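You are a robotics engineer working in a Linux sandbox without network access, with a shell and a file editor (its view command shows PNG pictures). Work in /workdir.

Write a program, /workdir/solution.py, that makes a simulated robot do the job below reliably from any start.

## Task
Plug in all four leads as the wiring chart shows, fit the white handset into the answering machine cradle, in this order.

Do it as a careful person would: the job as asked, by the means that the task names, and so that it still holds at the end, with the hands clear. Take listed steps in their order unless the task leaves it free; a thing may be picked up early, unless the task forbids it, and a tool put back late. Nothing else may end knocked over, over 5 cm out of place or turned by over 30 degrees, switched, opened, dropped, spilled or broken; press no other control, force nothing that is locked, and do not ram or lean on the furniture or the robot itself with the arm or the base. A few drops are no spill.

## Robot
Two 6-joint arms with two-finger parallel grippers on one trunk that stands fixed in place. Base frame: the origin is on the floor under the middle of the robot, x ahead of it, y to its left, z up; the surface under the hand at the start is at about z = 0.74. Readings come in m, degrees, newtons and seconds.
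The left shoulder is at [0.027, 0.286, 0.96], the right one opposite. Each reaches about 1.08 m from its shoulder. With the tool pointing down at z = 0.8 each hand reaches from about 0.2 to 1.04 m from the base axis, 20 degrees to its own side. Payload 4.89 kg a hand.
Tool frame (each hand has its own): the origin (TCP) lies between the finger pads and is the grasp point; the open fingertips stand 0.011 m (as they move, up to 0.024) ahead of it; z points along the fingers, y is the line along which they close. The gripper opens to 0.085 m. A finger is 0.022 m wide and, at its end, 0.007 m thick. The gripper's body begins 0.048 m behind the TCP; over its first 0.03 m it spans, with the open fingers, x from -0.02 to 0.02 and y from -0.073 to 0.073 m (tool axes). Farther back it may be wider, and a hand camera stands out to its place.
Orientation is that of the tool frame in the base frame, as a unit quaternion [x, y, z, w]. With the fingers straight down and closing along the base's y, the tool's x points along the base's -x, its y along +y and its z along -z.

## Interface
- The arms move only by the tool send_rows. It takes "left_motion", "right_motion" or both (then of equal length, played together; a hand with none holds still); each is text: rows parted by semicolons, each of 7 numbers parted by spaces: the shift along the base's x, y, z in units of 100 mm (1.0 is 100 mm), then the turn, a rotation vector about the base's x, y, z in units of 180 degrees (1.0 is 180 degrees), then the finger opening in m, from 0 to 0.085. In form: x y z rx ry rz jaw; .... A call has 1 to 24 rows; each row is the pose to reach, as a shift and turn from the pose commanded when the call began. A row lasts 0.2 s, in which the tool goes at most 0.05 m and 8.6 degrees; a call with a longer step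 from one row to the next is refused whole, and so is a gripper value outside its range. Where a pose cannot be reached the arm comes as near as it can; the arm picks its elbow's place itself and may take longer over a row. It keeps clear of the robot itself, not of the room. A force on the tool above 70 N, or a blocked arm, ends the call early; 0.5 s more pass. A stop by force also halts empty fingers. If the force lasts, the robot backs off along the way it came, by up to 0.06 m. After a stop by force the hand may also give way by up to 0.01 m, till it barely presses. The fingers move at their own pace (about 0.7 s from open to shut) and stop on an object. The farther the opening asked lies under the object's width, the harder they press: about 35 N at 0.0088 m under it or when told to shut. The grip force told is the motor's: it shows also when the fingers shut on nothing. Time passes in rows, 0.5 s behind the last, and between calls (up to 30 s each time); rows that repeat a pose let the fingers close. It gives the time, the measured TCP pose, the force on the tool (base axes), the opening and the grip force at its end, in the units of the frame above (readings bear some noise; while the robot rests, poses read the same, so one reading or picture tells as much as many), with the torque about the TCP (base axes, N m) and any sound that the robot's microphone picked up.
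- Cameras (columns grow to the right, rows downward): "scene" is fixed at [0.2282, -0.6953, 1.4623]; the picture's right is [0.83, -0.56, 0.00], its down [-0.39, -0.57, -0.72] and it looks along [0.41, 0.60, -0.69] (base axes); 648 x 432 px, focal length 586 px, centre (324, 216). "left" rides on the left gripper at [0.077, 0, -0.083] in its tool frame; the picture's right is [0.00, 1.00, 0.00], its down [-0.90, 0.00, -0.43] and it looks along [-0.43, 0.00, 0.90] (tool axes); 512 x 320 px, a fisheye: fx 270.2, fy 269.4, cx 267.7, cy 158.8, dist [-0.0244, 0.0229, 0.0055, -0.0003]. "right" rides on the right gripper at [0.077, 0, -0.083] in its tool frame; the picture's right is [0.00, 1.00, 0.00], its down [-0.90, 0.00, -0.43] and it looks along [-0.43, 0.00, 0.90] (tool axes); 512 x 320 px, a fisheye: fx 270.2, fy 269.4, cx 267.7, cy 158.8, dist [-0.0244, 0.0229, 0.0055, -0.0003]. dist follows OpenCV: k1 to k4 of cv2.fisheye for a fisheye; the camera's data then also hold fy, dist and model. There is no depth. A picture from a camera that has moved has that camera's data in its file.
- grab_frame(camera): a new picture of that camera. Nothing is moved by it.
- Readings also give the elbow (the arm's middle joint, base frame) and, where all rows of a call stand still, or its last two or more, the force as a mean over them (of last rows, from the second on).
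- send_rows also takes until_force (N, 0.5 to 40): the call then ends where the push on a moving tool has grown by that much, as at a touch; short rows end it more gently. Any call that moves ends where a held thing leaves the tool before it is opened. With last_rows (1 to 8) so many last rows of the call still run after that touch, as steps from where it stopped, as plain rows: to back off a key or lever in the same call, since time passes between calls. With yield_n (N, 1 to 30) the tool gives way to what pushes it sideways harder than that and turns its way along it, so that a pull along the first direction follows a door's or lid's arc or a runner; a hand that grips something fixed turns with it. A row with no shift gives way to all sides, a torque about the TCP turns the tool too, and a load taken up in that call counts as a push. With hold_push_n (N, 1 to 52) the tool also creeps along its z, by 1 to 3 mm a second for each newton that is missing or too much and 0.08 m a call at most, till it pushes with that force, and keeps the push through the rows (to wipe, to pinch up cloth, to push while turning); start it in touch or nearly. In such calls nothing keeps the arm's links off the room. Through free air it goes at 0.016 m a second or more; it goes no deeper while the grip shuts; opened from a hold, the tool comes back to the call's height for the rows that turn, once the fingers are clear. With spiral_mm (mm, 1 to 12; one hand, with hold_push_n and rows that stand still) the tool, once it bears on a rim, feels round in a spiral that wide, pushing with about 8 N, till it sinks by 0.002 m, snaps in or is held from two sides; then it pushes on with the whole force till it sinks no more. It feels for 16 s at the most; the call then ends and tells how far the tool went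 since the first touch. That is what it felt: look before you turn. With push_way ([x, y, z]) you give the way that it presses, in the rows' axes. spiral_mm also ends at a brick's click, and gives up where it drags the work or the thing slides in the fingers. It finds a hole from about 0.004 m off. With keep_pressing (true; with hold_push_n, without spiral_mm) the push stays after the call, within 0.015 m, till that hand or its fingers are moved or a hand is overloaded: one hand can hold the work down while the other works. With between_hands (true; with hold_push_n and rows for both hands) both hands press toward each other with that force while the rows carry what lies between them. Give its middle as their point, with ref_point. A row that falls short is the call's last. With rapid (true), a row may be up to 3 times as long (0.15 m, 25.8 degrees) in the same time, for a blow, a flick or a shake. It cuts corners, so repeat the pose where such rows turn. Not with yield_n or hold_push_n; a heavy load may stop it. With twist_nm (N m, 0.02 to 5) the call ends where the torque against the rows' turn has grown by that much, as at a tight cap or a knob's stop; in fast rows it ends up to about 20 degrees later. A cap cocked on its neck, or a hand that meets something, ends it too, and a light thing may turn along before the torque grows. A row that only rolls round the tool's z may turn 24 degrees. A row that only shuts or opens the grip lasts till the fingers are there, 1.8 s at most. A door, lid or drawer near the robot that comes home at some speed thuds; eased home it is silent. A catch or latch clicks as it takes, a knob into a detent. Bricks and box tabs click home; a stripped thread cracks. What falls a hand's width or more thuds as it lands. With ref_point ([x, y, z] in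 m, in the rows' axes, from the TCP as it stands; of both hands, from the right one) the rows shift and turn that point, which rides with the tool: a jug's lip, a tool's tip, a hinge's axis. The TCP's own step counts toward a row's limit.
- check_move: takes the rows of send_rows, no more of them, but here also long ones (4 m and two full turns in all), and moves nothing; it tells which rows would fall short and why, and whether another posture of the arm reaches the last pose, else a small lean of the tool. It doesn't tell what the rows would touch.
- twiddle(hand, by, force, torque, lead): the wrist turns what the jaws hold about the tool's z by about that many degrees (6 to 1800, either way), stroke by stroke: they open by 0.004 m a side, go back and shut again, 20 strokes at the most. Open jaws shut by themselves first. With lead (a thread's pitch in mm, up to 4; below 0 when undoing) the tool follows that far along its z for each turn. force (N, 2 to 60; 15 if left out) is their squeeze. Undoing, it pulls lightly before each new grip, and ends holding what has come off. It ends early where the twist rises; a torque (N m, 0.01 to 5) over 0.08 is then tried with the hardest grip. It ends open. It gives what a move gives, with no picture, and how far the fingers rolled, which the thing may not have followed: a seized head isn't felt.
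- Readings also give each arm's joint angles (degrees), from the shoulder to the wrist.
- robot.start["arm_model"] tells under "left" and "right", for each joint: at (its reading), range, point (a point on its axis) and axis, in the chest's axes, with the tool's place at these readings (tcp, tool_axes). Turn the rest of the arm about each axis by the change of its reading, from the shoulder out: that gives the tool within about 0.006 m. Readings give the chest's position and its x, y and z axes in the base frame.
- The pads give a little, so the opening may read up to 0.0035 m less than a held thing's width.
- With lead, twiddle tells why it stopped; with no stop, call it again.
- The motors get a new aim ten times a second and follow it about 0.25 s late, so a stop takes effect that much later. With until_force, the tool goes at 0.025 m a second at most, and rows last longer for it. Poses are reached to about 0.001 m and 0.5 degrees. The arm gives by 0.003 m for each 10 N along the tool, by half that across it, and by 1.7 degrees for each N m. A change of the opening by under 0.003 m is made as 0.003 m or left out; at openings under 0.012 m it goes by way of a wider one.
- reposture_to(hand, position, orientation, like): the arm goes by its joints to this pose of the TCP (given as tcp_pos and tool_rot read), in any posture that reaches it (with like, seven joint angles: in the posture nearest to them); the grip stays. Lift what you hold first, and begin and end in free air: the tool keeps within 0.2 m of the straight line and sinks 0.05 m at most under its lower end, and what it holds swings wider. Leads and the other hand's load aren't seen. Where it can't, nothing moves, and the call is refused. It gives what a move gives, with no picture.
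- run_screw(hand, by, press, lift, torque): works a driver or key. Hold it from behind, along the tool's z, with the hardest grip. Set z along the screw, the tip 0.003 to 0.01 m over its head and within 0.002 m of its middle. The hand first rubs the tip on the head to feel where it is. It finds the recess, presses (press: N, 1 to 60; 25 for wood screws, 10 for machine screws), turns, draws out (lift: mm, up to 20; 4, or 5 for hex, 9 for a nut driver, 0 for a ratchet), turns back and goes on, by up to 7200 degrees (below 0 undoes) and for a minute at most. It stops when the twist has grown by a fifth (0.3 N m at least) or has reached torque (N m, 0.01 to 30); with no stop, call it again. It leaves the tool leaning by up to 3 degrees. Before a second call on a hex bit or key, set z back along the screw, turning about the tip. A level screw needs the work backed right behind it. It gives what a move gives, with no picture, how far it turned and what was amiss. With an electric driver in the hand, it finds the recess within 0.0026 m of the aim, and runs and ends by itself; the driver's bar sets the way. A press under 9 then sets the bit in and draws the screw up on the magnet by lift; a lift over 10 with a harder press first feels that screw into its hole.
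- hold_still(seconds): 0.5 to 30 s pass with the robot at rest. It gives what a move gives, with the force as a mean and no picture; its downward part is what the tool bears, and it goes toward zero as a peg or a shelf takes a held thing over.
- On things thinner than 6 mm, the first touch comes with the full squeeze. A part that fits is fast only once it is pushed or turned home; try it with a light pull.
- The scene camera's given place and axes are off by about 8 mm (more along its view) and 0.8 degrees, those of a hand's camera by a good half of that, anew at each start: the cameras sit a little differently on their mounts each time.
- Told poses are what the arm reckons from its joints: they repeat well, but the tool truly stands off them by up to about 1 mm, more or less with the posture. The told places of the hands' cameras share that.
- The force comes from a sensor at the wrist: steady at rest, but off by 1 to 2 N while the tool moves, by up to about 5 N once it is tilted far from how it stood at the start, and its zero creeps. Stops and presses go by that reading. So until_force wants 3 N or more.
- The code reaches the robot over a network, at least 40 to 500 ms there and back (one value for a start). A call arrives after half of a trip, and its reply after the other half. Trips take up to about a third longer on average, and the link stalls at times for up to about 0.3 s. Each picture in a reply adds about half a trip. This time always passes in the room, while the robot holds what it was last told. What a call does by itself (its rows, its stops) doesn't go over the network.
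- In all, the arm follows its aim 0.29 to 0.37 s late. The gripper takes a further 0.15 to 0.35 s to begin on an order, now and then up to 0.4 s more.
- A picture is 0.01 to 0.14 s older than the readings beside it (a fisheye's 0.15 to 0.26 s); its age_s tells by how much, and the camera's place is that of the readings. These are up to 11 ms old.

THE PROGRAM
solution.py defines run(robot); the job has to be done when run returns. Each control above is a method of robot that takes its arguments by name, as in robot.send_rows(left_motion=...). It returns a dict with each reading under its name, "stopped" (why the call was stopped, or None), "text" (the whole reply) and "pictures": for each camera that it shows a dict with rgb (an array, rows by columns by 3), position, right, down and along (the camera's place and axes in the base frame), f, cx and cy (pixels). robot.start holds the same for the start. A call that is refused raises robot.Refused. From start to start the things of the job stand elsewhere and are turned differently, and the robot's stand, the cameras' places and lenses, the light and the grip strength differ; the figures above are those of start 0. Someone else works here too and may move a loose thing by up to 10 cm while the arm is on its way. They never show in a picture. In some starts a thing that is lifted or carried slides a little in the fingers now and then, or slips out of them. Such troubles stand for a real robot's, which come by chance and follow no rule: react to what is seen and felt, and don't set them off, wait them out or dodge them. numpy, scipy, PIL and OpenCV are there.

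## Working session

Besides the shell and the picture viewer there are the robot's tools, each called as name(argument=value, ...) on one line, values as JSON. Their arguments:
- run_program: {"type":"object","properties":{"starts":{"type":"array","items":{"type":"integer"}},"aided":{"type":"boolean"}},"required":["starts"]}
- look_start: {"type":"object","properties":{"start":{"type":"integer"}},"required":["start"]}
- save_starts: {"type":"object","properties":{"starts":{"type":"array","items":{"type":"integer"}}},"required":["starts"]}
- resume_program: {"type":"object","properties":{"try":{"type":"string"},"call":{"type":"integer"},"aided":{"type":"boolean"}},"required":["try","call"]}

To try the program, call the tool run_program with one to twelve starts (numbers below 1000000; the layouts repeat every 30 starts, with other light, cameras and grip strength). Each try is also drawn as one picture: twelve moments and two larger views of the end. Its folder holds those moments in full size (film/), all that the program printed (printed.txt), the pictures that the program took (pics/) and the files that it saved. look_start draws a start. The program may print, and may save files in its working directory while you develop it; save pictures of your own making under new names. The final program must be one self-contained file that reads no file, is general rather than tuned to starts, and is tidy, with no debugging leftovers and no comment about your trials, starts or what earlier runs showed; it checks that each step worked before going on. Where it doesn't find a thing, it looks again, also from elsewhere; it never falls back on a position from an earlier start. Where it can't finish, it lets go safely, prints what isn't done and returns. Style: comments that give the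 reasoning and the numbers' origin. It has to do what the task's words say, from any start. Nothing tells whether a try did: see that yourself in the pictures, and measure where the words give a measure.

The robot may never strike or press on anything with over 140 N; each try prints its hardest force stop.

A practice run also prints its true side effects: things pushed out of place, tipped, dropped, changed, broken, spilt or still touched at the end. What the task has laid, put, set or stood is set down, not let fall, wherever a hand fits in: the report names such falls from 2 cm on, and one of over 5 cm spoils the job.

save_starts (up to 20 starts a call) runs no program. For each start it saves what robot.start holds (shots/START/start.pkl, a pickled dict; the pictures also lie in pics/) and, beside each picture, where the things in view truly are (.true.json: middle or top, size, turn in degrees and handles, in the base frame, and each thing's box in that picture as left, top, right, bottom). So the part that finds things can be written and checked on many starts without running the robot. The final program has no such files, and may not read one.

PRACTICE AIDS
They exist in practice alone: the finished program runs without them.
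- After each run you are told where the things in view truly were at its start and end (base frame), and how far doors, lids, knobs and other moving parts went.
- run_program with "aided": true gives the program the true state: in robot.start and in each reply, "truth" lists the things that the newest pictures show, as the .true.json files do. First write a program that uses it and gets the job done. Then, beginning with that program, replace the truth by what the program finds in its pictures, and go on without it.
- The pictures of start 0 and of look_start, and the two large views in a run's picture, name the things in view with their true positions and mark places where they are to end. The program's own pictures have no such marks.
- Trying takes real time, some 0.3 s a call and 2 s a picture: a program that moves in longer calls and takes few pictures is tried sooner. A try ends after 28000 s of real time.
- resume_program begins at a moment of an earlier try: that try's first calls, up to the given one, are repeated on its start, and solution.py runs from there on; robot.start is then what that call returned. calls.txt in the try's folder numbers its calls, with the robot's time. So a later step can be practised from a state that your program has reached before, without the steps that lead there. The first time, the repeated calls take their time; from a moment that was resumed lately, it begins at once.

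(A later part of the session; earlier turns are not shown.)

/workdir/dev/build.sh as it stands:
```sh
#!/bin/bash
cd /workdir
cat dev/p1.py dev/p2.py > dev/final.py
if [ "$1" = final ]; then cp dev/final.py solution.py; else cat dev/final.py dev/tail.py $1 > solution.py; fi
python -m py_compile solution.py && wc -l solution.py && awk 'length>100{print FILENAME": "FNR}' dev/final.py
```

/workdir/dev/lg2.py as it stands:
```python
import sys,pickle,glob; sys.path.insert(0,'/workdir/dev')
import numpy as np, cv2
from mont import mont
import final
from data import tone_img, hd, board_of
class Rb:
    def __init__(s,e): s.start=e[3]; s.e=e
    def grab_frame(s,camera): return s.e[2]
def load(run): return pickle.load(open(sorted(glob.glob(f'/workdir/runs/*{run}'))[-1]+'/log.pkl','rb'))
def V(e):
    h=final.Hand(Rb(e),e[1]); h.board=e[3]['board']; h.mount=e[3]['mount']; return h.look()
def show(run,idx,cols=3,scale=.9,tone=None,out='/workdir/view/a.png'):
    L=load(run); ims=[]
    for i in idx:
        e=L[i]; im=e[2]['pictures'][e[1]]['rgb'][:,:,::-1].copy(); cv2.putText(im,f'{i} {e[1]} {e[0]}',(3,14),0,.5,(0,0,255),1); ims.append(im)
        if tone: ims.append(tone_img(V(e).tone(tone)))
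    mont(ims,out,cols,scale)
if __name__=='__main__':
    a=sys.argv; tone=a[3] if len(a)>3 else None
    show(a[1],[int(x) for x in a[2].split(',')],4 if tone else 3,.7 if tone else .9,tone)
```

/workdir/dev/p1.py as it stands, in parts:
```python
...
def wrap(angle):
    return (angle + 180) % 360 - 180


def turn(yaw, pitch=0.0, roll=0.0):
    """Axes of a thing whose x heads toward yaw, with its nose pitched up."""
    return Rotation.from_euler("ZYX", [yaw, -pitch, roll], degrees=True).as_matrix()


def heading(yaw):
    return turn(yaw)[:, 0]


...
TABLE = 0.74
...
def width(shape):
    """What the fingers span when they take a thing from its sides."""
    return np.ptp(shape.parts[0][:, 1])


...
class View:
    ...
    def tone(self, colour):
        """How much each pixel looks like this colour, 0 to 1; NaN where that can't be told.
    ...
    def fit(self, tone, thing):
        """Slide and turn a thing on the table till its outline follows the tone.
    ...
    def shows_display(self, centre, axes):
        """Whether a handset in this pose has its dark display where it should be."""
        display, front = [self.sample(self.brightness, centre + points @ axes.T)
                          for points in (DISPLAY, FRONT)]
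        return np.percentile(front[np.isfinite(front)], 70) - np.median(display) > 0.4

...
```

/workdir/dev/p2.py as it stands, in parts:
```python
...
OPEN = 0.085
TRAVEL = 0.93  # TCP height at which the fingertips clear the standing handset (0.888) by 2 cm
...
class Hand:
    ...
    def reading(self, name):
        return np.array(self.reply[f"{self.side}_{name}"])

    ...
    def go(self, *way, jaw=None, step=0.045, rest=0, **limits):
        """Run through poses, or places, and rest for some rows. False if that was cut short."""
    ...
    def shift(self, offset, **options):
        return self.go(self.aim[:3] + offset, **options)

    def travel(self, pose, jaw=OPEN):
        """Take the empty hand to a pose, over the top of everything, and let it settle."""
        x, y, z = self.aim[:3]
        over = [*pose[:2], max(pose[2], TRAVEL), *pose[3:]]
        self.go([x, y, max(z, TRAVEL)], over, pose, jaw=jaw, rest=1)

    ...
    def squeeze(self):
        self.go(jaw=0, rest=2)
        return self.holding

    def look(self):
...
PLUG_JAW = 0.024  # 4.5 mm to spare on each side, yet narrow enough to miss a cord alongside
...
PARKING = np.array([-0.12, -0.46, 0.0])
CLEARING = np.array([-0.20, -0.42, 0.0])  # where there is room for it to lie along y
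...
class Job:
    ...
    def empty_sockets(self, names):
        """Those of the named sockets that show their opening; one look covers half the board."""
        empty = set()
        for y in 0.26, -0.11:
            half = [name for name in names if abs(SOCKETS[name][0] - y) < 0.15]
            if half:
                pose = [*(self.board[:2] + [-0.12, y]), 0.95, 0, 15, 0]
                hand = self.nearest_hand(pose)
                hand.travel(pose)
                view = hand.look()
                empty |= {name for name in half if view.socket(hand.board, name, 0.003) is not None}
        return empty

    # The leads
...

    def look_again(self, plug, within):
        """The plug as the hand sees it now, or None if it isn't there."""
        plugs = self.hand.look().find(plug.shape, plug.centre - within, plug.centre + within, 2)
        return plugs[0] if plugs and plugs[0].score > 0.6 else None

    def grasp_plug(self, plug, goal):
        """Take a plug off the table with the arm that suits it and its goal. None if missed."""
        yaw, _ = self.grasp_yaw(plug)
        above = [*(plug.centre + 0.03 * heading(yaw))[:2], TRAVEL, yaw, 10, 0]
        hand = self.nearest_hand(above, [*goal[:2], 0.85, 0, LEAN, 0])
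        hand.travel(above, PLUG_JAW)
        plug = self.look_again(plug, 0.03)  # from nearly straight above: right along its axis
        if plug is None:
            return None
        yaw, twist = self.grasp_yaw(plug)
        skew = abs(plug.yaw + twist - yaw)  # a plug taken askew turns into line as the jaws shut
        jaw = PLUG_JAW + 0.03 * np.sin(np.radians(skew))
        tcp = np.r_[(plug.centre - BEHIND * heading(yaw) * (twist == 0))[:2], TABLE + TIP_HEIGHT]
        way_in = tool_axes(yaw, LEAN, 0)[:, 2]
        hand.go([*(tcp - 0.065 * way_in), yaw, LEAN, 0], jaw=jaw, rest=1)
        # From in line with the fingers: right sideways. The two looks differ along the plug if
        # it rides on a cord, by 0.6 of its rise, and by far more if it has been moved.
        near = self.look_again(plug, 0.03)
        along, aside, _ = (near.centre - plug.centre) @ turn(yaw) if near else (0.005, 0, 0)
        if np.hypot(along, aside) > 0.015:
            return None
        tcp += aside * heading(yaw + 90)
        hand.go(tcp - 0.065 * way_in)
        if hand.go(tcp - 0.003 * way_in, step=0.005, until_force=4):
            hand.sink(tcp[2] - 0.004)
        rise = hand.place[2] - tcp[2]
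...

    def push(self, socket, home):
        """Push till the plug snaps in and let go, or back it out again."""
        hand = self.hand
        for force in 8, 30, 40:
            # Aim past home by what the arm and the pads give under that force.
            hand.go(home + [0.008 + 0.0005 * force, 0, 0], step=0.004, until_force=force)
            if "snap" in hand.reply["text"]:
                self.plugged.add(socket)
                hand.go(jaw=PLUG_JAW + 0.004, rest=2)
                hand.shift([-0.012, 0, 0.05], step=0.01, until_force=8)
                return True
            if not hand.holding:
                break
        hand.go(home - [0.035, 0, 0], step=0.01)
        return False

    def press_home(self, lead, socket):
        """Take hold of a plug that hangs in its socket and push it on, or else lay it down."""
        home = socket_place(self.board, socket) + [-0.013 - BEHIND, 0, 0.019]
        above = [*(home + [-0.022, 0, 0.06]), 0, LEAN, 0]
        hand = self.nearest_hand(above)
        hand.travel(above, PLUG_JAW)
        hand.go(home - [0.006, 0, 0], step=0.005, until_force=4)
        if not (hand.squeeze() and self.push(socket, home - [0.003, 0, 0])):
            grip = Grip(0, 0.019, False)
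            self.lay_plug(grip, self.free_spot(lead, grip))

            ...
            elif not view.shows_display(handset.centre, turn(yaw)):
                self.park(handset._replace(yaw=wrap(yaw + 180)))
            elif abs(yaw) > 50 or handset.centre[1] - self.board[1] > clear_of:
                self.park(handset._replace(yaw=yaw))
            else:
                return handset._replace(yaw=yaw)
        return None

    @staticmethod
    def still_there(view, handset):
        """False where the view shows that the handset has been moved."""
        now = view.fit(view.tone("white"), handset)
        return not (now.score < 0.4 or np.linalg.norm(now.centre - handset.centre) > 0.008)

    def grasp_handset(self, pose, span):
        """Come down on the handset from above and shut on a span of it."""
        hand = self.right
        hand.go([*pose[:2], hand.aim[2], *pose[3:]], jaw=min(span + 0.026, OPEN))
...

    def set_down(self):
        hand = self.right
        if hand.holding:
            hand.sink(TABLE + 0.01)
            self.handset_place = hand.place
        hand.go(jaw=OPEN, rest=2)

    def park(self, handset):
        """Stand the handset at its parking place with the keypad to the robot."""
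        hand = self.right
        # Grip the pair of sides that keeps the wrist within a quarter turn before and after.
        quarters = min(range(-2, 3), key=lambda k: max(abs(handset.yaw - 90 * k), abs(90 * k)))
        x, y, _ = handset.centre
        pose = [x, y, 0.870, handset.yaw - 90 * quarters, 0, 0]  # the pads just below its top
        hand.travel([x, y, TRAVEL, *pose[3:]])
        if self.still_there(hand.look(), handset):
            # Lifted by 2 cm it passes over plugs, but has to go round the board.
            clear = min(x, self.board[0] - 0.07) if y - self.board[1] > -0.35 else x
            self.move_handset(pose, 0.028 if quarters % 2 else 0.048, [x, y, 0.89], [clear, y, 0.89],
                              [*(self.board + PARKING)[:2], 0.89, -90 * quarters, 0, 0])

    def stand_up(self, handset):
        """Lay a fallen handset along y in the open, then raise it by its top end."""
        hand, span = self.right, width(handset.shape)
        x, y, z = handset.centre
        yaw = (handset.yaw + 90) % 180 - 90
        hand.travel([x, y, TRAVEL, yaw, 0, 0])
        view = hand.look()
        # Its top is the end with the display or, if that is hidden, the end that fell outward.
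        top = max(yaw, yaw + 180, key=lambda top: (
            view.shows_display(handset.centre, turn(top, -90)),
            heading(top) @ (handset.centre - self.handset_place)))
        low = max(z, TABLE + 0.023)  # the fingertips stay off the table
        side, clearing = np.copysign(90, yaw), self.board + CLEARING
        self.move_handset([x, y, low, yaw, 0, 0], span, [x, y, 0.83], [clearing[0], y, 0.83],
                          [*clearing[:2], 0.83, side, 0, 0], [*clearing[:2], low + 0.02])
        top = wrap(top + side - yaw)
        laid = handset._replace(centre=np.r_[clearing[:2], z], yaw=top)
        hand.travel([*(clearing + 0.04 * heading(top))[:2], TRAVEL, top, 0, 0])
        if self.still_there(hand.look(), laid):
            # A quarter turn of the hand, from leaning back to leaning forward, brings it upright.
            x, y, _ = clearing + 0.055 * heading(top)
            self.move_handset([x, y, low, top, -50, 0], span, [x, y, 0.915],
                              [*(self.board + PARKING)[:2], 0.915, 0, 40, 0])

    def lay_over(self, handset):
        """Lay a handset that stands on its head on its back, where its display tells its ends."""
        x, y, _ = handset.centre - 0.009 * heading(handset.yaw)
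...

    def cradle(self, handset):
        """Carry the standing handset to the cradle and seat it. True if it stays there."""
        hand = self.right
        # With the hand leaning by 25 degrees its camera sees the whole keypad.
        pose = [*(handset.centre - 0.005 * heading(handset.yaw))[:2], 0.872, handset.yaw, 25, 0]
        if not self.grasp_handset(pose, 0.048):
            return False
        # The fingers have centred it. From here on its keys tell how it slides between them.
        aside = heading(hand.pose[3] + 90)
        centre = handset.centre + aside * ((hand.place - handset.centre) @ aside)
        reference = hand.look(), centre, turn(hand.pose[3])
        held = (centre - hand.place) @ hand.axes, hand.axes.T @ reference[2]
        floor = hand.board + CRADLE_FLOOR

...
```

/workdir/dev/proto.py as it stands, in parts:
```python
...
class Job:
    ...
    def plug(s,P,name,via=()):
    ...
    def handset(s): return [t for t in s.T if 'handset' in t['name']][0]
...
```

```bash
cd /workdir && python - <<'EOF'
p2=open('dev/p2.py').read()
def rep(s,a,b):
    assert s.count(a)==1,(s.count(a),a)
    return s.replace(a,b)
p2=rep(p2,'''        plug = self.look_again(plug, 0.03)  # from nearly straight above: right along its axis
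        if plug is None:
            return None
''','''        expected, plug = plug.centre, self.look_again(plug)  # from above: right along its axis
        if plug is None:
            self.mistaken.append(expected)
            return None
''')
p2=rep(p2,'''    def look_again(self, plug, within):
''','''    def look_again(self, plug):
''')
p2=rep(p2,"plug.centre - within, plug.centre + within, 2)","plug.centre - 0.03, plug.centre + 0.03, 2)")
p2=rep(p2,"near = self.look_again(plug, 0.03)","near = self.look_again(plug)")
a=p2.index('    def push(self'); b=p2.index('    def press_home')
p2=p2[:a]+'''    def push(self, socket, home):
        """Push till the plug snaps in and let go, or back it out again."""
        hand = self.hand

        def press(force):  # aiming past home by what the arm and the pads give under that force
            hand.go(home + [0.008 + 0.0005 * force, 0, 0], step=0.004, until_force=force)

        for force in 8, 30, 40:
            press(force)
            if "snap" in hand.reply["text"]:
                press(15)  # a light latch takes up to 2 mm before the plug is fully in
                self.plugged.add(socket)
                hand.go(jaw=PLUG_JAW + 0.004, rest=2)
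                hand.shift([-0.012, 0, 0.05], step=0.01, until_force=8)
                return True
            if not hand.holding:
                break
        hand.go(home - [0.035, 0, 0], step=0.01)
        return False

'''+p2[b:]
p2=rep(p2,'''            view = hand.look()
            if not self.still_there(view, handset):
                continue
            if view.shows_display(handset.centre, turn(yaw, roll=180)):''','''            view = hand.look()
            if view.shows_display(handset.centre, turn(yaw, roll=180)):''')
a=p2.index('    @staticmethod\n    def still_there'); b=p2.index('    def set_down')
p2=p2[:a]+'''    def grasp_handset(self, handset, pose, span):
        """Come down on the handset to a pose and shut on a span of it. False if that fails."""
        hand = self.right
        # First see that it is still there: from straight above, where its lit top stands out.
        hand.travel([*(handset.centre + 0.055 * heading(pose[3]))[:2], 0.94, pose[3], 0, 0])
        view = hand.look()
        now = view.fit(view.tone("white"), handset)
        if now.score < 0.4 or np.linalg.norm(now.centre - handset.centre) > 0.008:
            return False
        jaw = min(span + 0.026, OPEN)
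        hand.go([*pose[:2], TRAVEL, *pose[3:]], jaw=jaw)
        if (hand.go(pose, step=0.01, until_force=4) and hand.squeeze()
                and abs(hand.reading("finger_gap") - span) < 0.004):
            return True
        hand.go(jaw=jaw, rest=2)
        return False

    def move_handset(self, handset, pose, span, *way):
        """Grasp the handset, carry it along a way, and lower it till the table bears it."""
        if self.grasp_handset(handset, pose, span):
            self.right.go(*way, step=0.03)
            self.set_down()

'''+p2[b:]
a=p2.index('    def park(self'); b=p2.index('    def cradle(self')
p2=p2[:a]+'''    def park(self, handset):
        """Stand the handset at its parking place with the keypad to the robot."""
        # Grip the pair of sides that keeps the wrist within a quarter turn before and after.
        quarters = min(range(-2, 3), key=lambda k: max(abs(handset.yaw - 90 * k), abs(90 * k)))
        x, y, _ = handset.centre
        pose = [x, y, 0.870, handset.yaw - 90 * quarters, 0, 0]  # the pads just below its top
        # Lifted by 2 cm it passes over plugs, but has to go round the board.
        clear = min(x, self.board[0] - 0.07) if y - self.board[1] > -0.35 else x
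        self.move_handset(handset, pose, 0.028 if quarters % 2 else 0.048, [x, y, 0.89],
                          [clear, y, 0.89], [*(self.board + PARKING)[:2], 0.89, -90 * quarters])

    def stand_up(self, handset):
        """Lay a fallen handset along y in the open, then raise it by its top end."""
        hand, span = self.right, width(handset.shape)
        x, y, z = handset.centre
        yaw = (handset.yaw + 90) % 180 - 90
        hand.travel([x, y, TRAVEL, yaw, 0, 0])
        view = hand.look()
        # Its top is the end with the display or, if that is hidden, the end that fell outward.
        top = max(yaw, yaw + 180, key=lambda top: (
            view.shows_display(handset.centre, turn(top, -90)),
            heading(top) @ (handset.centre - self.handset_place)))
        low = max(z, TABLE + 0.023)  # the fingertips stay off the table
        side, clearing = np.copysign(90, yaw), self.board + CLEARING
        self.move_handset(handset, [x, y, low, yaw, 0, 0], span, [x, y, 0.83],
                          [clearing[0], y, 0.83], [*clearing[:2], 0.83, side],
                          [*clearing[:2], low + 0.02])
        top = wrap(top + side - yaw)
        laid = handset._replace(centre=np.r_[clearing[:2], z], yaw=top)
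        # A quarter turn of the hand, from leaning back to leaning forward, brings it upright.
        x, y, _ = clearing + 0.055 * heading(top)
        self.move_handset(laid, [x, y, low, top, -50, 0], span, [x, y, 0.915],
                          [*(self.board + PARKING)[:2], 0.915, 0, 40])

    def lay_over(self, handset):
        """Lay a handset that stands on its head on its back, where its display tells its ends."""
        x, y, _ = handset.centre - 0.009 * heading(handset.yaw)
        over = self.board + CLEARING + 0.055 * heading(90)
        self.move_handset(handset, [x, y, 0.870, handset.yaw, 40, 0], 0.048, [x, y, 0.915],
                          [*over[:2], 0.915, 90, -50], [*over[:2], 0.79])

'''+p2[b:]
p2=rep(p2,"if not self.grasp_handset(pose, 0.048):","if not self.grasp_handset(handset, pose, 0.048):")
open('dev/p2.py','w').write(p2)
EOF
dev/build.sh && python dev/tfp.py 011
```

```text
1152 solution.py
('black', False) 12 [(0.9, 0.59, '64', 46), (0.86, 0.57, '64', 51), (0.67, 1.0, '66', 43), (0.62, 0.95, '62', 29), (0.61, 0.45, '63', 64), (0.6, 0.45, '63', 68), (0.6, 0.44, '63', 70), (0.6, 0.44, '63', 58), (0.59, 0.44, '63', 66), (0.57, 0.43, '63', 62), (0.52, 0.98, '67', 64), (0.51, 1.0, '62', 22)]
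('black', True) 239 [(0.77, 0.49, '68', 49), (0.99, 0.6, '62', 36), (0.98, 0.63, '62', 40), (0.98, 0.67, '65', 41), (0.98, 0.71, '63', 66), (0.98, 0.71, '63', 68)]
('green', True) 62 [(0.95, 0.61, '70', 30), (0.96, 0.63, '60', 32), (0.96, 0.64, '65', 30), (0.96, 0.66, '70', 30), (0.95, 0.67, '79', 32), (0.95, 0.68, '79', 32)]
('grey', True) 40 [(0.73, 0.52, '79', 24), (0.9, 0.63, '60', 28), (0.91, 0.63, '62', 29), (0.91, 0.63, '65', 26), (0.92, 0.65, '69', 22), (0.92, 0.65, '69', 26)]
```

run_program(starts=[71,72,73,74,75,76,77,78,80,81,82,83], aided=true)

```text
start 71: the program ran to its end; ended at 1648 s after 1073 calls; force stops 0; side effects: none; picture: runs/012_start71/film.png
truly, at the start (base frame, m): grey lead middle [0.512, 0.519, 0.743]; grey plug middle [0.622, 0.511, 0.746], turned -113.0 degrees; grey plug middle [0.594, 0.445, 0.746], turned -113.0 degrees; green lead middle [0.515, 0.152, 0.743]; green plug middle [0.624, 0.173, 0.746], turned -98.0 degrees; green plug middle [0.613, 0.102, 0.746], turned -98.0 degrees; black lead middle [0.591, 0.317, 0.743]; black plug middle [0.689, 0.364, 0.746], turned -84.0 degrees; black plug middle [0.697, 0.293, 0.746], turned -84.0 degrees; black lead middle [0.559, -0.086, 0.743]; black plug middle [0.663, -0.054, 0.746], turned -92.0 degrees; black plug middle [0.66, -0.126, 0.746], turned -92.0 degrees; white handset middle [0.682, -0.238, 0.814], turned -142.0 degrees; answering machine cradle top [0.8, 0.091, 0.824], turned -90.0 degrees
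truly, at the end (base frame, m): grey lead middle [0.512, 0.518, 0.743]; grey plug middle [0.622, 0.511, 0.746], turned -113.0 degrees; grey plug middle [0.593, 0.444, 0.746], turned -113.0 degrees; green lead middle [0.517, 0.152, 0.743]; green plug middle [0.627, 0.17, 0.746], turned -99.0 degrees; green plug middle [0.613, 0.102, 0.746], turned -98.0 degrees; black lead middle [0.554, 0.391, 0.743]; black plug middle [0.686, 0.364, 0.746], turned -111.0 degrees; black plug middle [0.546, 0.272, 0.746], turned -154.0 degrees; black lead middle [0.592, -0.021, 0.743]; black plug middle [0.705, 0.021, 0.746], turned -91.0 degrees; black plug middle [0.664, -0.124, 0.746], turned -131.0 degrees; white handset middle [0.8, 0.091, 0.898], turned -90.0 degrees; answering machine cradle top [0.8, 0.091, 0.824], turned -90.0 degrees
Not done: no plug is home in LINE; no plug is home in DSL; no plug is home in PHONE; no plug is home in router 12 V; no plug is home in TEL; no plug is home in machine 6 V; no plug is home in battery 12 V; no plug is home in battery 6 V
real 1471 cpu 59 sim 1648.0 pics 295 {'grasp_plug': 86, 'insert': 3, 'lay_plug': 4, 'park': 1, 'cradle': 1} []

start 72: the program ran to its end; ended at 536 s after 268 calls; force stops 0; side effects: none; picture: runs/012_start72/film.png
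truly, at the start (base frame, m): grey lead middle [0.475, 0.332, 0.743]; grey plug middle [0.539, 0.422, 0.746], turned -54.0 degrees; grey plug middle [0.581, 0.363, 0.746], turned -54.0 degrees; green lead middle [0.445, 0.087, 0.743]; green plug middle [0.556, 0.078, 0.746], turned -113.0 degrees; green plug middle [0.525, 0.013, 0.746], turned -114.0 degrees; black lead middle [0.438, 0.188, 0.743]; black plug middle [0.532, 0.248, 0.746], turned -71.0 degrees; black plug middle [0.542, 0.177, 0.746], turned -76.0 degrees; black lead middle [0.358, -0.103, 0.741]; black plug middle [0.465, -0.084, 0.746], turned -100.0 degrees; black plug middle [0.454, -0.155, 0.746], turned -100.0 degrees; white handset middle [0.512, -0.355, 0.814], turned 71.0 degrees; answering machine cradle top [0.694, -0.015, 0.824], turned -90.0 degrees; wiring chart middle [0.933, 0.003, 0.873], turned -90.0 degrees
truly, at the end (base frame, m): grey lead middle [0.544, 0.312, 0.766]; grey plug middle [0.642, 0.375, 0.788], turned -90.0 degrees; grey plug middle [0.642, 0.25, 0.788], turned -90.0 degrees; green lead middle [0.55, 0.088, 0.765]; green plug middle [0.642, 0.18, 0.788], turned -90.0 degrees; green plug middle [0.642, -0.003, 0.788], turned -90.0 degrees; black lead middle [0.579, -0.035, 0.78]; black plug middle [0.641, 0.11, 0.788], turned -90.0 degrees; black plug middle [0.641, -0.18, 0.788], turned -90.0 degrees; black lead middle [0.55, -0.158, 0.766]; black plug middle [0.641, -0.067, 0.788], turned -90.0 degrees; black plug middle [0.641, -0.25, 0.788], turned -90.0 degrees; white handset middle [0.695, -0.016, 0.898], turned -90.0 degrees; answering machine cradle top [0.694, -0.015, 0.824], turned -90.0 degrees
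All leads and the handset are in.
real 623 cpu 15 sim 536.0 pics 68 {'grasp_plug': 9, 'insert': 8, 'lay_plug': 1, 'park': 1, 'cradle': 1} []

start 73: the program ran to its end; ended at 470 s after 268 calls; force stops 0; side effects: none; picture: runs/012_start73/film.png
truly, at the start (base frame, m): grey lead middle [0.514, 0.242, 0.743]; grey plug middle [0.608, 0.3, 0.746], turned -77.0 degrees; grey plug middle [0.623, 0.23, 0.746], turned -77.0 degrees; green lead middle [0.556, -0.07, 0.743]; green plug middle [0.636, 0.006, 0.746], turned -65.0 degrees; green plug middle [0.666, -0.06, 0.746], turned -65.0 degrees; black lead middle [0.572, 0.098, 0.743]; black plug middle [0.676, 0.131, 0.746], turned -92.0 degrees; black plug middle [0.674, 0.059, 0.746], turned -92.0 degrees; black lead middle [0.597, -0.248, 0.743]; black plug middle [0.672, -0.17, 0.746], turned -63.0 degrees; black plug middle [0.705, -0.234, 0.746], turned -63.0 degrees; white handset middle [0.698, -0.369, 0.814], turned -160.0 degrees; answering machine cradle top [0.8, -0.05, 0.824], turned -90.0 degrees
truly, at the end (base frame, m): grey lead middle [0.65, 0.277, 0.766]; grey plug middle [0.749, 0.34, 0.788], turned -90.0 degrees; grey plug middle [0.748, 0.214, 0.788], turned -90.0 degrees; green lead middle [0.656, 0.052, 0.765]; green plug middle [0.748, 0.144, 0.788], turned -89.0 degrees; green plug middle [0.748, -0.039, 0.788], turned -90.0 degrees; black lead middle [0.685, -0.07, 0.78]; black plug middle [0.747, 0.074, 0.788], turned -90.0 degrees; black plug middle [0.747, -0.215, 0.788], turned -91.0 degrees; black lead middle [0.656, -0.194, 0.765]; black plug middle [0.747, -0.103, 0.788], turned -90.0 degrees; black plug middle [0.747, -0.286, 0.788],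 turned -90.0 degrees; white handset middle [0.801, -0.05, 0.898], turned -90.0 degrees; answering machine cradle top [0.8, -0.05, 0.824], turned -90.0 degrees
All leads and the handset are in.
real 564 cpu 14 sim 470.5 pics 68 {'grasp_plug': 9, 'insert': 8, 'lay_plug': 1, 'park': 1, 'cradle': 1} []

start 74: the program ran to its end; ended at 484 s after 265 calls; force stops 0; side effects: none; picture: runs/012_start74/film.png
truly, at the start (base frame, m): grey lead middle [0.584, 0.425, 0.743]; grey plug middle [0.694, 0.44, 0.746], turned -101.0 degrees; grey plug middle [0.68, 0.369, 0.746], turned -101.0 degrees; green lead middle [0.52, 0.098, 0.743]; green plug middle [0.623, 0.138, 0.746], turned -88.0 degrees; green plug middle [0.626, 0.066, 0.746], turned -88.0 degrees; black lead middle [0.547, 0.23, 0.743]; black plug middle [0.644, 0.28, 0.746], turned -82.0 degrees; black plug middle [0.654, 0.209, 0.746], turned -82.0 degrees; black lead middle [0.558, -0.069, 0.743]; black plug middle [0.666, -0.053, 0.746], turned -101.0 degrees; black plug middle [0.652, -0.124, 0.746], turned -101.0 degrees; white handset middle [0.624, -0.262, 0.814], turned -51.0 degrees; answering machine cradle top [0.8, 0.02, 0.824], turned -90.0 degrees
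truly, at the end (base frame, m): grey lead middle [0.65, 0.348, 0.765]; grey plug middle [0.748, 0.41, 0.787], turned -90.0 degrees; grey plug middle [0.748, 0.285, 0.788], turned -90.0 degrees; green lead middle [0.656, 0.123, 0.765]; green plug middle [0.748, 0.215, 0.788], turned -90.0 degrees; green plug middle [0.748, 0.032, 0.788], turned -90.0 degrees; black lead middle [0.685, 0.001, 0.78]; black plug middle [0.747, 0.145, 0.788], turned -90.0 degrees; black plug middle [0.747, -0.144, 0.788], turned -91.0 degrees; black lead middle [0.656, -0.123, 0.764]; black plug middle [0.747, -0.032, 0.788], turned -90.0 degrees; black plug middle [0.746, -0.215, 0.788], turned -91.0 degrees; white handset middle [0.8, 0.02, 0.898], turned -90.0 degrees; answering machine cradle top [0.8, 0.02, 0.824], turned -90.0 degrees
All leads and the handset are in.
real 575 cpu 15 sim 484.1 pics 68 {'grasp_plug': 9, 'insert': 8, 'lay_plug': 1, 'park': 1, 'cradle': 1} []

start 75: the program ran to its end; ended at 525 s after 287 calls; force stops 0; side effects: none; picture: runs/012_start75/film.png
truly, at the start (base frame, m): grey lead middle [0.531, 0.521, 0.743]; grey plug middle [0.639, 0.502, 0.746], turned -119.0 degrees; grey plug middle [0.604, 0.439, 0.746], turned -119.0 degrees; green lead middle [0.533, 0.137, 0.743]; green plug middle [0.641, 0.157, 0.746], turned -98.0 degrees; green plug middle [0.631, 0.086, 0.746], turned -98.0 degrees; black lead middle [0.563, 0.222, 0.743]; black plug middle [0.652, 0.284, 0.746], turned -74.0 degrees; black plug middle [0.671, 0.215, 0.746], turned -74.0 degrees; black lead middle [0.536, -0.068, 0.743]; black plug middle [0.597, 0.022, 0.746], turned -54.0 degrees; black plug middle [0.64, -0.036, 0.746], turned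 -54.0 degrees; white handset middle [0.68, -0.318, 0.814], turned -84.0 degrees; answering machine cradle top [0.8, 0.091, 0.824], turned -90.0 degrees
truly, at the end (base frame, m): grey lead middle [0.65, 0.418, 0.765]; grey plug middle [0.748, 0.481, 0.788], turned -90.0 degrees; grey plug middle [0.748, 0.356, 0.788], turned -90.0 degrees; green lead middle [0.656, 0.194, 0.765]; green plug middle [0.748, 0.286, 0.788], turned -90.0 degrees; green plug middle [0.748, 0.103, 0.788], turned -90.0 degrees; black lead middle [0.685, 0.071, 0.779]; black plug middle [0.747, 0.216, 0.788], turned -90.0 degrees; black plug middle [0.747, -0.074, 0.788], turned -91.0 degrees; black lead middle [0.656, -0.052, 0.764]; black plug middle [0.747, 0.039, 0.788], turned -90.0 degrees; black plug middle [0.747, -0.144, 0.788], turned -90.0 degrees; white handset middle [0.801, 0.09, 0.898], turned -90.0 degrees; answering machine cradle top [0.8, 0.091, 0.824], turned -90.0 degrees
All leads and the handset are in.
real 613 cpu 17 sim 524.8 pics 78 {'grasp_plug': 9, 'insert': 8, 'lay_plug': 1, 'park': 0, 'cradle': 2} ['246:cradle:stopped in row 5 (right hand): the held thing left the tool']

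start 76: the program ran to its end; ended at 498 s after 267 calls; force stops 0; side effects: none; picture: runs/012_start76/film.png
truly, at the start (base frame, m): grey lead middle [0.66, 0.303, 0.743]; grey plug middle [0.746, 0.373, 0.746], turned -70.0 degrees; grey plug middle [0.771, 0.305, 0.746], turned -70.0 degrees; green lead middle [0.633, -0.095, 0.743]; green plug middle [0.722, -0.03, 0.746], turned -73.0 degrees; green plug middle [0.743, -0.099, 0.746], turned -73.0 degrees; black lead middle [0.62, 0.119, 0.743]; black plug middle [0.728, 0.133, 0.746], turned -102.0 degrees; black plug middle [0.714, 0.063, 0.746], turned -102.0 degrees; black lead middle [0.546, -0.208, 0.742]; black plug middle [0.636, -0.148, 0.746], turned -76.0 degrees; black plug middle [0.654, -0.217, 0.746], turned -76.0 degrees; white handset middle [0.639, -0.342, 0.814], turned 62.0 degrees; answering machine cradle top [0.871, -0.051, 0.824], turned -90.0 degrees
truly, at the end (base frame, m): grey lead middle [0.72, 0.277, 0.766]; grey plug middle [0.819, 0.34, 0.788], turned -90.0 degrees; grey plug middle [0.819, 0.215, 0.788], turned -90.0 degrees; green lead middle [0.727, 0.053, 0.765]; green plug middle [0.819, 0.144, 0.788], turned -90.0 degrees; green plug middle [0.819, -0.039, 0.788], turned -90.0 degrees; black lead middle [0.756, -0.07, 0.78]; black plug middle [0.817, 0.074, 0.788], turned -90.0 degrees; black plug middle [0.817, -0.215, 0.788], turned -91.0 degrees; black lead middle [0.727, -0.194, 0.765]; black plug middle [0.817, -0.102, 0.788], turned -90.0 degrees; black plug middle [0.817, -0.285, 0.788], turned -90.0 degrees; white handset middle [0.871, -0.051, 0.898], turned -90.0 degrees; answering machine cradle top [0.871, -0.051,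 0.824], turned -90.0 degrees
All leads and the handset are in.
real 600 cpu 14 sim 498.3 pics 68 {'grasp_plug': 9, 'insert': 8, 'lay_plug': 1, 'park': 1, 'cradle': 1} []

start 77: the program ran to its end; ended at 494 s after 269 calls; force stops 0; side effects: none; picture: runs/012_start77/film.png
truly, at the start (base frame, m): grey lead middle [0.514, 0.269, 0.743]; grey plug middle [0.606, 0.33, 0.746], turned -76.0 degrees; grey plug middle [0.624, 0.26, 0.746], turned -76.0 degrees; green lead middle [0.549, -0.011, 0.743]; green plug middle [0.651, 0.029, 0.746], turned -88.0 degrees; green plug middle [0.654, -0.043, 0.746], turned -88.0 degrees; black lead middle [0.591, 0.136, 0.743]; black plug middle [0.69, 0.181, 0.746], turned -85.0 degrees; black plug middle [0.697, 0.109, 0.746], turned -85.0 degrees; black lead middle [0.537, -0.153, 0.743]; black plug middle [0.646, -0.158, 0.746], turned -112.0 degrees; black plug middle [0.619, -0.224, 0.746], turned -112.0 degrees; white handset middle [0.596, -0.379, 0.814], turned -33.0 degrees; answering machine cradle top [0.8, -0.05, 0.824], turned -90.0 degrees
truly, at the end (base frame, m): grey lead middle [0.65, 0.277, 0.765]; grey plug middle [0.748, 0.339, 0.788], turned -90.0 degrees; grey plug middle [0.748, 0.214, 0.788], turned -90.0 degrees; green lead middle [0.656, 0.053, 0.765]; green plug middle [0.748, 0.144, 0.788], turned -89.0 degrees; green plug middle [0.748, -0.039, 0.788], turned -90.0 degrees; black lead middle [0.685, -0.07, 0.78]; black plug middle [0.747, 0.075, 0.788], turned -90.0 degrees; black plug middle [0.747, -0.215, 0.788], turned -91.0 degrees; black lead middle [0.656, -0.194, 0.766]; black plug middle [0.747, -0.102, 0.788], turned -91.0 degrees; black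 plug middle [0.747, -0.285, 0.788], turned -90.0 degrees; white handset middle [0.801, -0.051, 0.898], turned -90.0 degrees; answering machine cradle top [0.8, -0.05, 0.824], turned -90.0 degrees
All leads and the handset are in.
real 595 cpu 14 sim 493.9 pics 69 {'grasp_plug': 9, 'insert': 8, 'lay_plug': 1, 'park': 1, 'cradle': 1} []

start 78: the program ran to its end; ended at 478 s after 267 calls; force stops 0; side effects: none; picture: runs/012_start78/film.png
truly, at the start (base frame, m): grey lead middle [0.532, 0.28, 0.743]; grey plug middle [0.641, 0.271, 0.746], turned -114.0 degrees; grey plug middle [0.612, 0.205, 0.746], turned -114.0 degrees; green lead middle [0.557, -0.09, 0.743]; green plug middle [0.664, -0.064, 0.746], turned -96.0 degrees; green plug middle [0.657, -0.136, 0.746], turned -96.0 degrees; black lead middle [0.526, 0.044, 0.743]; black plug middle [0.617, 0.104, 0.746], turned -76.0 degrees; black plug middle [0.634, 0.034, 0.746], turned -76.0 degrees; black lead middle [0.509, -0.25, 0.743]; black plug middle [0.61, -0.208, 0.746], turned -87.0 degrees; black plug middle [0.614, -0.28, 0.746], turned -87.0 degrees; white handset middle [0.598, -0.432, 0.814], turned 134.0 degrees; answering machine cradle top [0.8, -0.121, 0.824], turned -90.0 degrees
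truly, at the end (base frame, m): grey lead middle [0.65, 0.206, 0.765]; grey plug middle [0.748, 0.269, 0.787], turned -90.0 degrees; grey plug middle [0.748, 0.144, 0.788], turned -90.0 degrees; green lead middle [0.656, -0.018, 0.765]; green plug middle [0.748, 0.074, 0.788], turned -90.0 degrees; green plug middle [0.748, -0.109, 0.788], turned -90.0 degrees; black lead middle [0.685, -0.14, 0.78]; black plug middle [0.747, 0.004, 0.788], turned -90.0 degrees; black plug middle [0.747, -0.286, 0.788], turned -91.0 degrees; black lead middle [0.656, -0.264, 0.765]; black plug middle [0.747, -0.173, 0.788], turned -90.0 degrees; black plug middle [0.746, -0.356, 0.788], turned -90.0 degrees; white handset middle [0.8, -0.121, 0.898], turned -90.0 degrees; answering machine cradle top [0.8, -0.121, 0.824], turned -90.0 degrees
All leads and the handset are in.
real 583 cpu 15 sim 477.7 pics 68 {'grasp_plug': 9, 'insert': 8, 'lay_plug': 1, 'park': 1, 'cradle': 1} []

start 80: the program ran to its end; ended at 574 s after 274 calls; force stops 0; side effects: none; picture: runs/012_start80/film.png
truly, at the start (base frame, m): grey lead middle [0.486, 0.274, 0.742]; grey plug middle [0.58, 0.339, 0.746], turned -67.0 degrees; grey plug middle [0.591, 0.271, 0.746], turned -73.0 degrees; green lead middle [0.545, 0.042, 0.743]; green plug middle [0.655, 0.036, 0.746], turned -112.0 degrees; green plug middle [0.628, -0.03, 0.746], turned -112.0 degrees; black lead middle [0.537, 0.16, 0.743]; black plug middle [0.646, 0.145, 0.746], turned -115.0 degrees; black plug middle [0.611, 0.083, 0.746], turned -117.0 degrees; black lead middle [0.528, -0.194, 0.743]; black plug middle [0.628, -0.152, 0.746], turned -87.0 degrees; black plug middle [0.632, -0.224, 0.746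], turned -87.0 degrees; white handset middle [0.706, -0.401, 0.814], turned 70.0 degrees; answering machine cradle top [0.8, -0.05, 0.824], turned -90.0 degrees
truly, at the end (base frame, m): grey lead middle [0.65, 0.276, 0.765]; grey plug middle [0.748, 0.34, 0.788], turned -90.0 degrees; grey plug middle [0.748, 0.215, 0.788], turned -90.0 degrees; green lead middle [0.656, 0.053, 0.765]; green plug middle [0.748, 0.144, 0.788], turned -90.0 degrees; green plug middle [0.748, -0.039, 0.788], turned -90.0 degrees; black lead middle [0.685, -0.07, 0.78]; black plug middle [0.747, 0.075, 0.788], turned -90.0 degrees; black plug middle [0.747, -0.215, 0.788], turned -91.0 degrees; black lead middle [0.656, -0.194, 0.764]; black plug middle [0.746, -0.102, 0.787], turned -90.0 degrees; black plug middle [0.746, -0.285, 0.787], turned -90.0 degrees; white handset middle [0.8, -0.05, 0.898], turned -90.0 degrees; answering machine cradle top [0.8, -0.05, 0.824], turned -90.0 degrees
All leads and the handset are in.
real 667 cpu 15 sim 574.0 pics 71 {'grasp_plug': 9, 'insert': 8, 'lay_plug': 1, 'park': 1, 'cradle': 1} []

start 81: the program ran to its end; ended at 539 s after 269 calls; force stops 0; side effects: none; picture: runs/012_start81/film.png
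truly, at the start (base frame, m): grey lead middle [0.685, 0.392, 0.743]; grey plug middle [0.794, 0.382, 0.746], turned -114.0 degrees; grey plug middle [0.765, 0.316, 0.746], turned -114.0 degrees; green lead middle [0.659, -0.004, 0.743]; green plug middle [0.761, 0.04, 0.746], turned -86.0 degrees; green plug middle [0.766, -0.032, 0.746], turned -86.0 degrees; black lead middle [0.612, 0.154, 0.743]; black plug middle [0.718, 0.181, 0.746], turned -95.0 degrees; black plug middle [0.711, 0.109, 0.746], turned -95.0 degrees; black lead middle [0.62, -0.127, 0.743]; black plug middle [0.718, -0.08, 0.746], turned -83.0 degrees; black plug middle [0.726, -0.151, 0.746], turned -83.0 degrees; white handset middle [0.831, -0.304, 0.814], turned -127.0 degrees; answering machine cradle top [0.907, -0.015, 0.824], turned -90.0 degrees
truly, at the end (base frame, m): grey lead middle [0.756, 0.312, 0.765]; grey plug middle [0.854, 0.375, 0.788], turned -90.0 degrees; grey plug middle [0.855, 0.25, 0.788], turned -90.0 degrees; green lead middle [0.762, 0.088, 0.765]; green plug middle [0.854, 0.18, 0.788], turned -90.0 degrees; green plug middle [0.854, -0.003, 0.788], turned -90.0 degrees; black lead middle [0.791, -0.034, 0.78]; black plug middle [0.853, 0.11, 0.788], turned -91.0 degrees; black plug middle [0.853, -0.18, 0.788], turned -91.0 degrees; black lead middle [0.762, -0.158, 0.764]; black plug middle [0.853, -0.067, 0.788], turned -90.0 degrees; black plug middle [0.852, -0.25, 0.787], turned -91.0 degrees; white handset middle [0.906, -0.015, 0.898], turned -90.0 degrees; answering machine cradle top [0.907, -0.015, 0.824], turned -90.0 degrees
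All leads and the handset are in.
real 612 cpu 15 sim 538.9 pics 69 {'grasp_plug': 9, 'insert': 8, 'lay_plug': 1, 'park': 1, 'cradle': 1} ['35:spot_handset:right hand out of reach, approached as far as the arm can: row 7 (row ']

start 82: the program ran to its end; ended at 567 s after 270 calls; force stops 0; side effects: none; picture: runs/012_start82/film.png
truly, at the start (base frame, m): grey lead middle [0.46, 0.323, 0.743]; grey plug middle [0.532, 0.406, 0.746], turned -60.0 degrees; grey plug middle [0.568, 0.344, 0.746], turned -60.0 degrees; green lead middle [0.464, 0.144, 0.743]; green plug middle [0.574, 0.143, 0.746], turned -110.0 degrees; green plug middle [0.55, 0.075, 0.746], turned -110.0 degrees; black lead middle [0.508, 0.23, 0.743]; black plug middle [0.608, 0.271, 0.746], turned -87.0 degrees; black plug middle [0.612, 0.199, 0.746], turned -87.0 degrees; black lead middle [0.484, -0.193, 0.743]; black plug middle [0.581, -0.143, 0.746], turned -82.0 degrees; black plug middle [0.59, -0.214, 0.746], turned -82.0 degrees; white handset middle [0.719, -0.388, 0.814], turned 32.0 degrees; answering machine cradle top [0.73, 0.02, 0.824], turned -90.0 degrees
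truly, at the end (base frame, m): grey lead middle [0.579, 0.348, 0.766]; grey plug middle [0.678, 0.41, 0.788], turned -90.0 degrees; grey plug middle [0.678, 0.285, 0.788], turned -90.0 degrees; green lead middle [0.586, 0.123, 0.765]; green plug middle [0.678, 0.215, 0.788], turned -90.0 degrees; green plug middle [0.678, 0.032, 0.788], turned -90.0 degrees; black lead middle [0.615, 0.001, 0.78]; black plug middle [0.676, 0.145, 0.787], turned -91.0 degrees; black plug middle [0.676, -0.144, 0.788], turned -91.0 degrees; black lead middle [0.585, -0.123, 0.764]; black plug middle [0.676, -0.032, 0.788], turned -90.0 degrees; black plug middle [0.676, -0.215, 0.787], turned -90.0 degrees; white handset middle [0.73, 0.02, 0.898], turned -90.0 degrees; answering machine cradle top [0.73, 0.02, 0.824], turned -90.0 degrees
All leads and the handset are in.
real 662 cpu 15 sim 566.6 pics 70 {'grasp_plug': 9, 'insert': 8, 'lay_plug': 1, 'park': 1, 'cradle': 1} []

start 83: the program ran to its end; ended at 536 s after 269 calls; force stops 0; side effects: none; picture: runs/012_start83/film.png
truly, at the start (base frame, m): grey lead middle [0.488, 0.417, 0.743]; grey plug middle [0.596, 0.393, 0.746], turned -121.0 degrees; grey plug middle [0.558, 0.331, 0.746], turned -121.0 degrees; green lead middle [0.523, 0.0, 0.743]; green plug middle [0.633, -0.014, 0.746], turned -116.0 degrees; green plug middle [0.601, -0.079, 0.746], turned -116.0 degrees; black lead middle [0.476, 0.133, 0.743]; black plug middle [0.569, 0.19, 0.746], turned -78.0 degrees; black plug middle [0.584, 0.12, 0.746], turned -78.0 degrees; black lead middle [0.484, -0.211, 0.743]; black plug middle [0.593, -0.201, 0.746], turned -104.0 degrees; black plug middle [0.575, -0.271, 0.746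], turned -104.0 degrees; white handset middle [0.596, -0.409, 0.814], turned 129.0 degrees; answering machine cradle top [0.73, -0.05, 0.824], turned -90.0 degrees
truly, at the end (base frame, m): grey lead middle [0.579, 0.277, 0.765]; grey plug middle [0.678, 0.34, 0.788], turned -90.0 degrees; grey plug middle [0.678, 0.214, 0.788], turned -90.0 degrees; green lead middle [0.586, 0.052, 0.765]; green plug middle [0.678, 0.144, 0.788], turned -90.0 degrees; green plug middle [0.678, -0.039, 0.788], turned -90.0 degrees; black lead middle [0.614, -0.07, 0.779]; black plug middle [0.676, 0.074, 0.788], turned -90.0 degrees; black plug middle [0.676, -0.215, 0.787], turned -91.0 degrees; black lead middle [0.585, -0.194, 0.764]; black plug middle [0.676, -0.103, 0.788], turned -90.0 degrees; black plug middle [0.676, -0.286, 0.787], turned -90.0 degrees; white handset middle [0.73, -0.05, 0.898], turned -90.0 degrees; answering machine cradle top [0.73, -0.05, 0.824], turned -90.0 degrees
All leads and the handset are in.
real 638 cpu 14 sim 535.6 pics 68 {'grasp_plug': 9, 'insert': 8, 'lay_plug': 1, 'park': 1, 'cradle': 1} []
```

```bash
cd /workdir && grep -v spot_handset runs/012_start71/trace.txt | sed -n 60,135p | cut -c1-190; tail -1 runs/012_start71/trace.txt
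```

```text
    c44 t68.5 r move_handset [-0.1203 -0.4598  0.8899] -0 0 F [-0.1, 0.5, -1.8] gap 0.0481 
    c45 t70.6 r set_down [-0.1196 -0.4602  0.8702] -0 0 F [-0.3, -0.3, -1.5] gap 0.0481 ['stopped in row 7 (right hand): FORCE']
    c46 t72.4 r set_down [-0.1196 -0.4602  0.8703] -0 0 F [-0.2, 0.2, 0.5] gap 0.0851 
<< park None
>> find_handset []
      T whi(-0.120,-0.460,0.814,0,0)
<< find [stand(-0.1193,-0.4605,-0,s0.98)]
<< find [flat(-0.1060,-0.4964,-90,s0.58),flat(-0.0980,-0.4367,-89,s0.27)]
<< find [edge(-0.1174,-0.4326,-101,s0.22),edge(-0.0965,-0.4697,-31,s0.12)]
<< find [stand(-0.1193,-0.4605,-0,s0.98)]
<< find [flat(-0.1059,-0.4964,-89,s0.58),flat(-0.0981,-0.4368,-89,s0.27)]
<< find [edge(-0.1104,-0.4389,-79,s0.26),edge(-0.0926,-0.4762,-43,s0.18)]
<< find_handset stand(-0.1193,-0.4605,-0,s0.98)
    c51 t79.1 r ready_handset [-0.1442 -0.4606  0.9303] -0 25 F [-0.5, -0.8, 0.4] gap 0.0851 
    c52 pic21 ready_handset
<< shows_display False
<< shows_display True
<< ready_handset stand(-0.1193,-0.4605,-0,s0.98)
>> connect [LINE]
>> loose_plugs [LINE,2]
    c53 t82.0 r retire [-0.4299 -0.5704  1.1   ] 0 0 F [-0.3, -0.1, -0.3] gap 0.0851 
    c54 t85.8 l loose_plugs [-0.1503  0.3597  0.9997] 0 0 F [-0.5, 0.6, -0.3] gap 0.0851 
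    c55 pic22 loose_plugs
<< find [grey(-0.1583,0.3459,-22,s0.94),grey(-0.1325,0.4133,-21,s0.90)]
<< loose_plugs [grey(-0.1325,0.4133,-21,s0.90),grey(-0.1583,0.3459,-22,s0.94)]
<< next_end [grey(-0.1583,0.3459,-22,s0.94),DSL,[]]
>> grasp_plug [grey(-0.1583,0.3459,-22,s0.94),[0.7599, 0.3557, 0.7883]]
    c56 t89.2 l grasp_plug [-0.1307  0.335   0.9302] -22 10 F [-0.3, 0.6, 0.2] gap 0.0241 
    c57 pic23 look_again
<< find [grey(-0.1613,0.3434,-22,s0.94)]
<< look_again grey(-0.1613,0.3434,-22,s0.94)
    c58 t91.0 l grasp_plug [-0.1842  0.3517  0.8286] -22 15 F [0.2, 0.3, 0.3] gap 0.0241 
    c59 pic24 look_again
<< find [grey(-0.1609,0.3432,-23,s0.90)]
<< look_again grey(-0.1609,0.3432,-23,s0.90)
    c60 t92.3 l grasp_plug [-0.1833  0.3522  0.8289] -22 15 F [0.0, 0.2, 0.3] gap 0.0241 
    c61 t95.5 l grasp_plug [-0.1704  0.3476  0.7785] -22 15 F [0.9, 0.1, 2.3] gap 0.0237 ['stopped in row 13 (left hand): FORCE']
    c62 t96.5 l grasp_plug [-0.1705  0.3477  0.7795] -22 15 F [0.1, 0.3, 0.1] gap 0.0241 
    c63 t98.1 l grasp_plug [-0.1705  0.3477  0.7795] -22 15 F [0.3, 0.4, 0.0] gap 0.0 
    c64 t99.7 l grasp_plug [-0.1705  0.3477  0.7796] -22 15 F [0.3, 0.5, 0.1] gap 0.0241 
<< grasp_plug None
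>> loose_plugs [LINE,2]
    c65 t102.4 l loose_plugs [-0.1501  0.3593  1.0002] -0 -0 F [0.0, 0.6, -0.5] gap 0.0851 
    c66 pic25 loose_plugs
<< find [grey(-0.1590,0.3462,-22,s0.95),grey(-0.1324,0.4133,-21,s0.77)]
<< loose_plugs [grey(-0.1324,0.4133,-21,s0.77),grey(-0.1590,0.3462,-22,s0.95)]
<< next_end [grey(-0.1590,0.3462,-22,s0.95),DSL,[]]
>> grasp_plug [grey(-0.1590,0.3462,-22,s0.95),[0.7599, 0.3557, 0.7883]]
    c67 t105.9 l grasp_plug [-0.1314  0.3348  0.9304] -22 10 F [-0.2, 0.5, 0.7] gap 0.0241 
    c68 pic26 look_again
<< find [grey(-0.1611,0.3433,-22,s0.95)]
<< look_again grey(-0.1611,0.3433,-22,s0.95)
    c69 t107.8 l grasp_plug [-0.1835  0.3517  0.8291] -22 15 F [0.4, 0.1, 0.4] gap 0.0241 
    c70 pic27 look_again
<< find [grey(-0.1612,0.3427,-22,s0.90)]
<< look_again grey(-0.1612,0.3427,-22,s0.90)
    c71 t109.0 l grasp_plug [-0.1833  0.3517  0.8292] -22 15 F [0.7, 0.4, 0.5] gap 0.0241 
    c72 t112.3 l grasp_plug [-0.1709  0.347   0.7785] -22 15 F [0.3, -0.2, 1.6] gap 0.0241 ['stopped in row 13 (left hand): FORCE']
    c73 t113.2 l grasp_plug [-0.1711  0.347   0.7795] -22 15 F [0.1, 0.2, 0.8] gap 0.0241 
    c74 t114.8 l grasp_plug [-0.171   0.347   0.7795] -22 15 F [0.0, 0.2, 0.6] gap 0.0 
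    c75 t116.4 l grasp_plug [-0.171   0.3471  0.7795] -22 15 F [-0.2, 0.6, 0.9] gap 0.0241 
<< grasp_plug None
>> loose_plugs [LINE,2]
    c76 t119.2 l loose_plugs [-0.1502  0.3593  1.0004] 0 0 F [0.2, 1.1, 0.0] gap 0.0851 
    c77 pic28 loose_plugs
      T bla(-0.064,0.202,0.746,6,90)
<< find [grey(-0.1590,0.3463,-23,s0.95),grey(-0.1323,0.4130,-22,s0.91)]
<< loose_plugs [grey(-0.1323,0.4130,-22,s0.91),grey(-0.1590,0.3463,-23,s0.95)]
<< next_end [grey(-0.1590,0.3463,-23,s0.95),DSL,[]]
>> grasp_plug [grey(-0.1590,0.3463,-23,s0.95),[0.7599, 0.3557, 0.7883]]
    c78 t122.6 l grasp_plug [-0.1315  0.3348  0.9305] -23 10 F [0.5, 0.4, 0.6] gap 0.0241 
    c79 pic29 look_again
<< find [grey(-0.1615,0.3433,-22,s0.94)]
<< look_again grey(-0.1615,0.3433,-22,s0.94)
    c80 t124.5 l grasp_plug [-0.1838  0.352   0.8291] -22 15 F [0.6, 0.4, 0.7] gap 0.0241 
    c81 pic30 look_again
boards [0.7685 0.0825 0.7407] [0.7599 0.0907 0.7403] [0.761 0.091 0.824] [-0.0012  0.0111  0.0045  0.0125  0.0062 -0.003 ] [ 0.0056 -0.0013  0.0043  0.0028 -0.0012 -0.0022]
```

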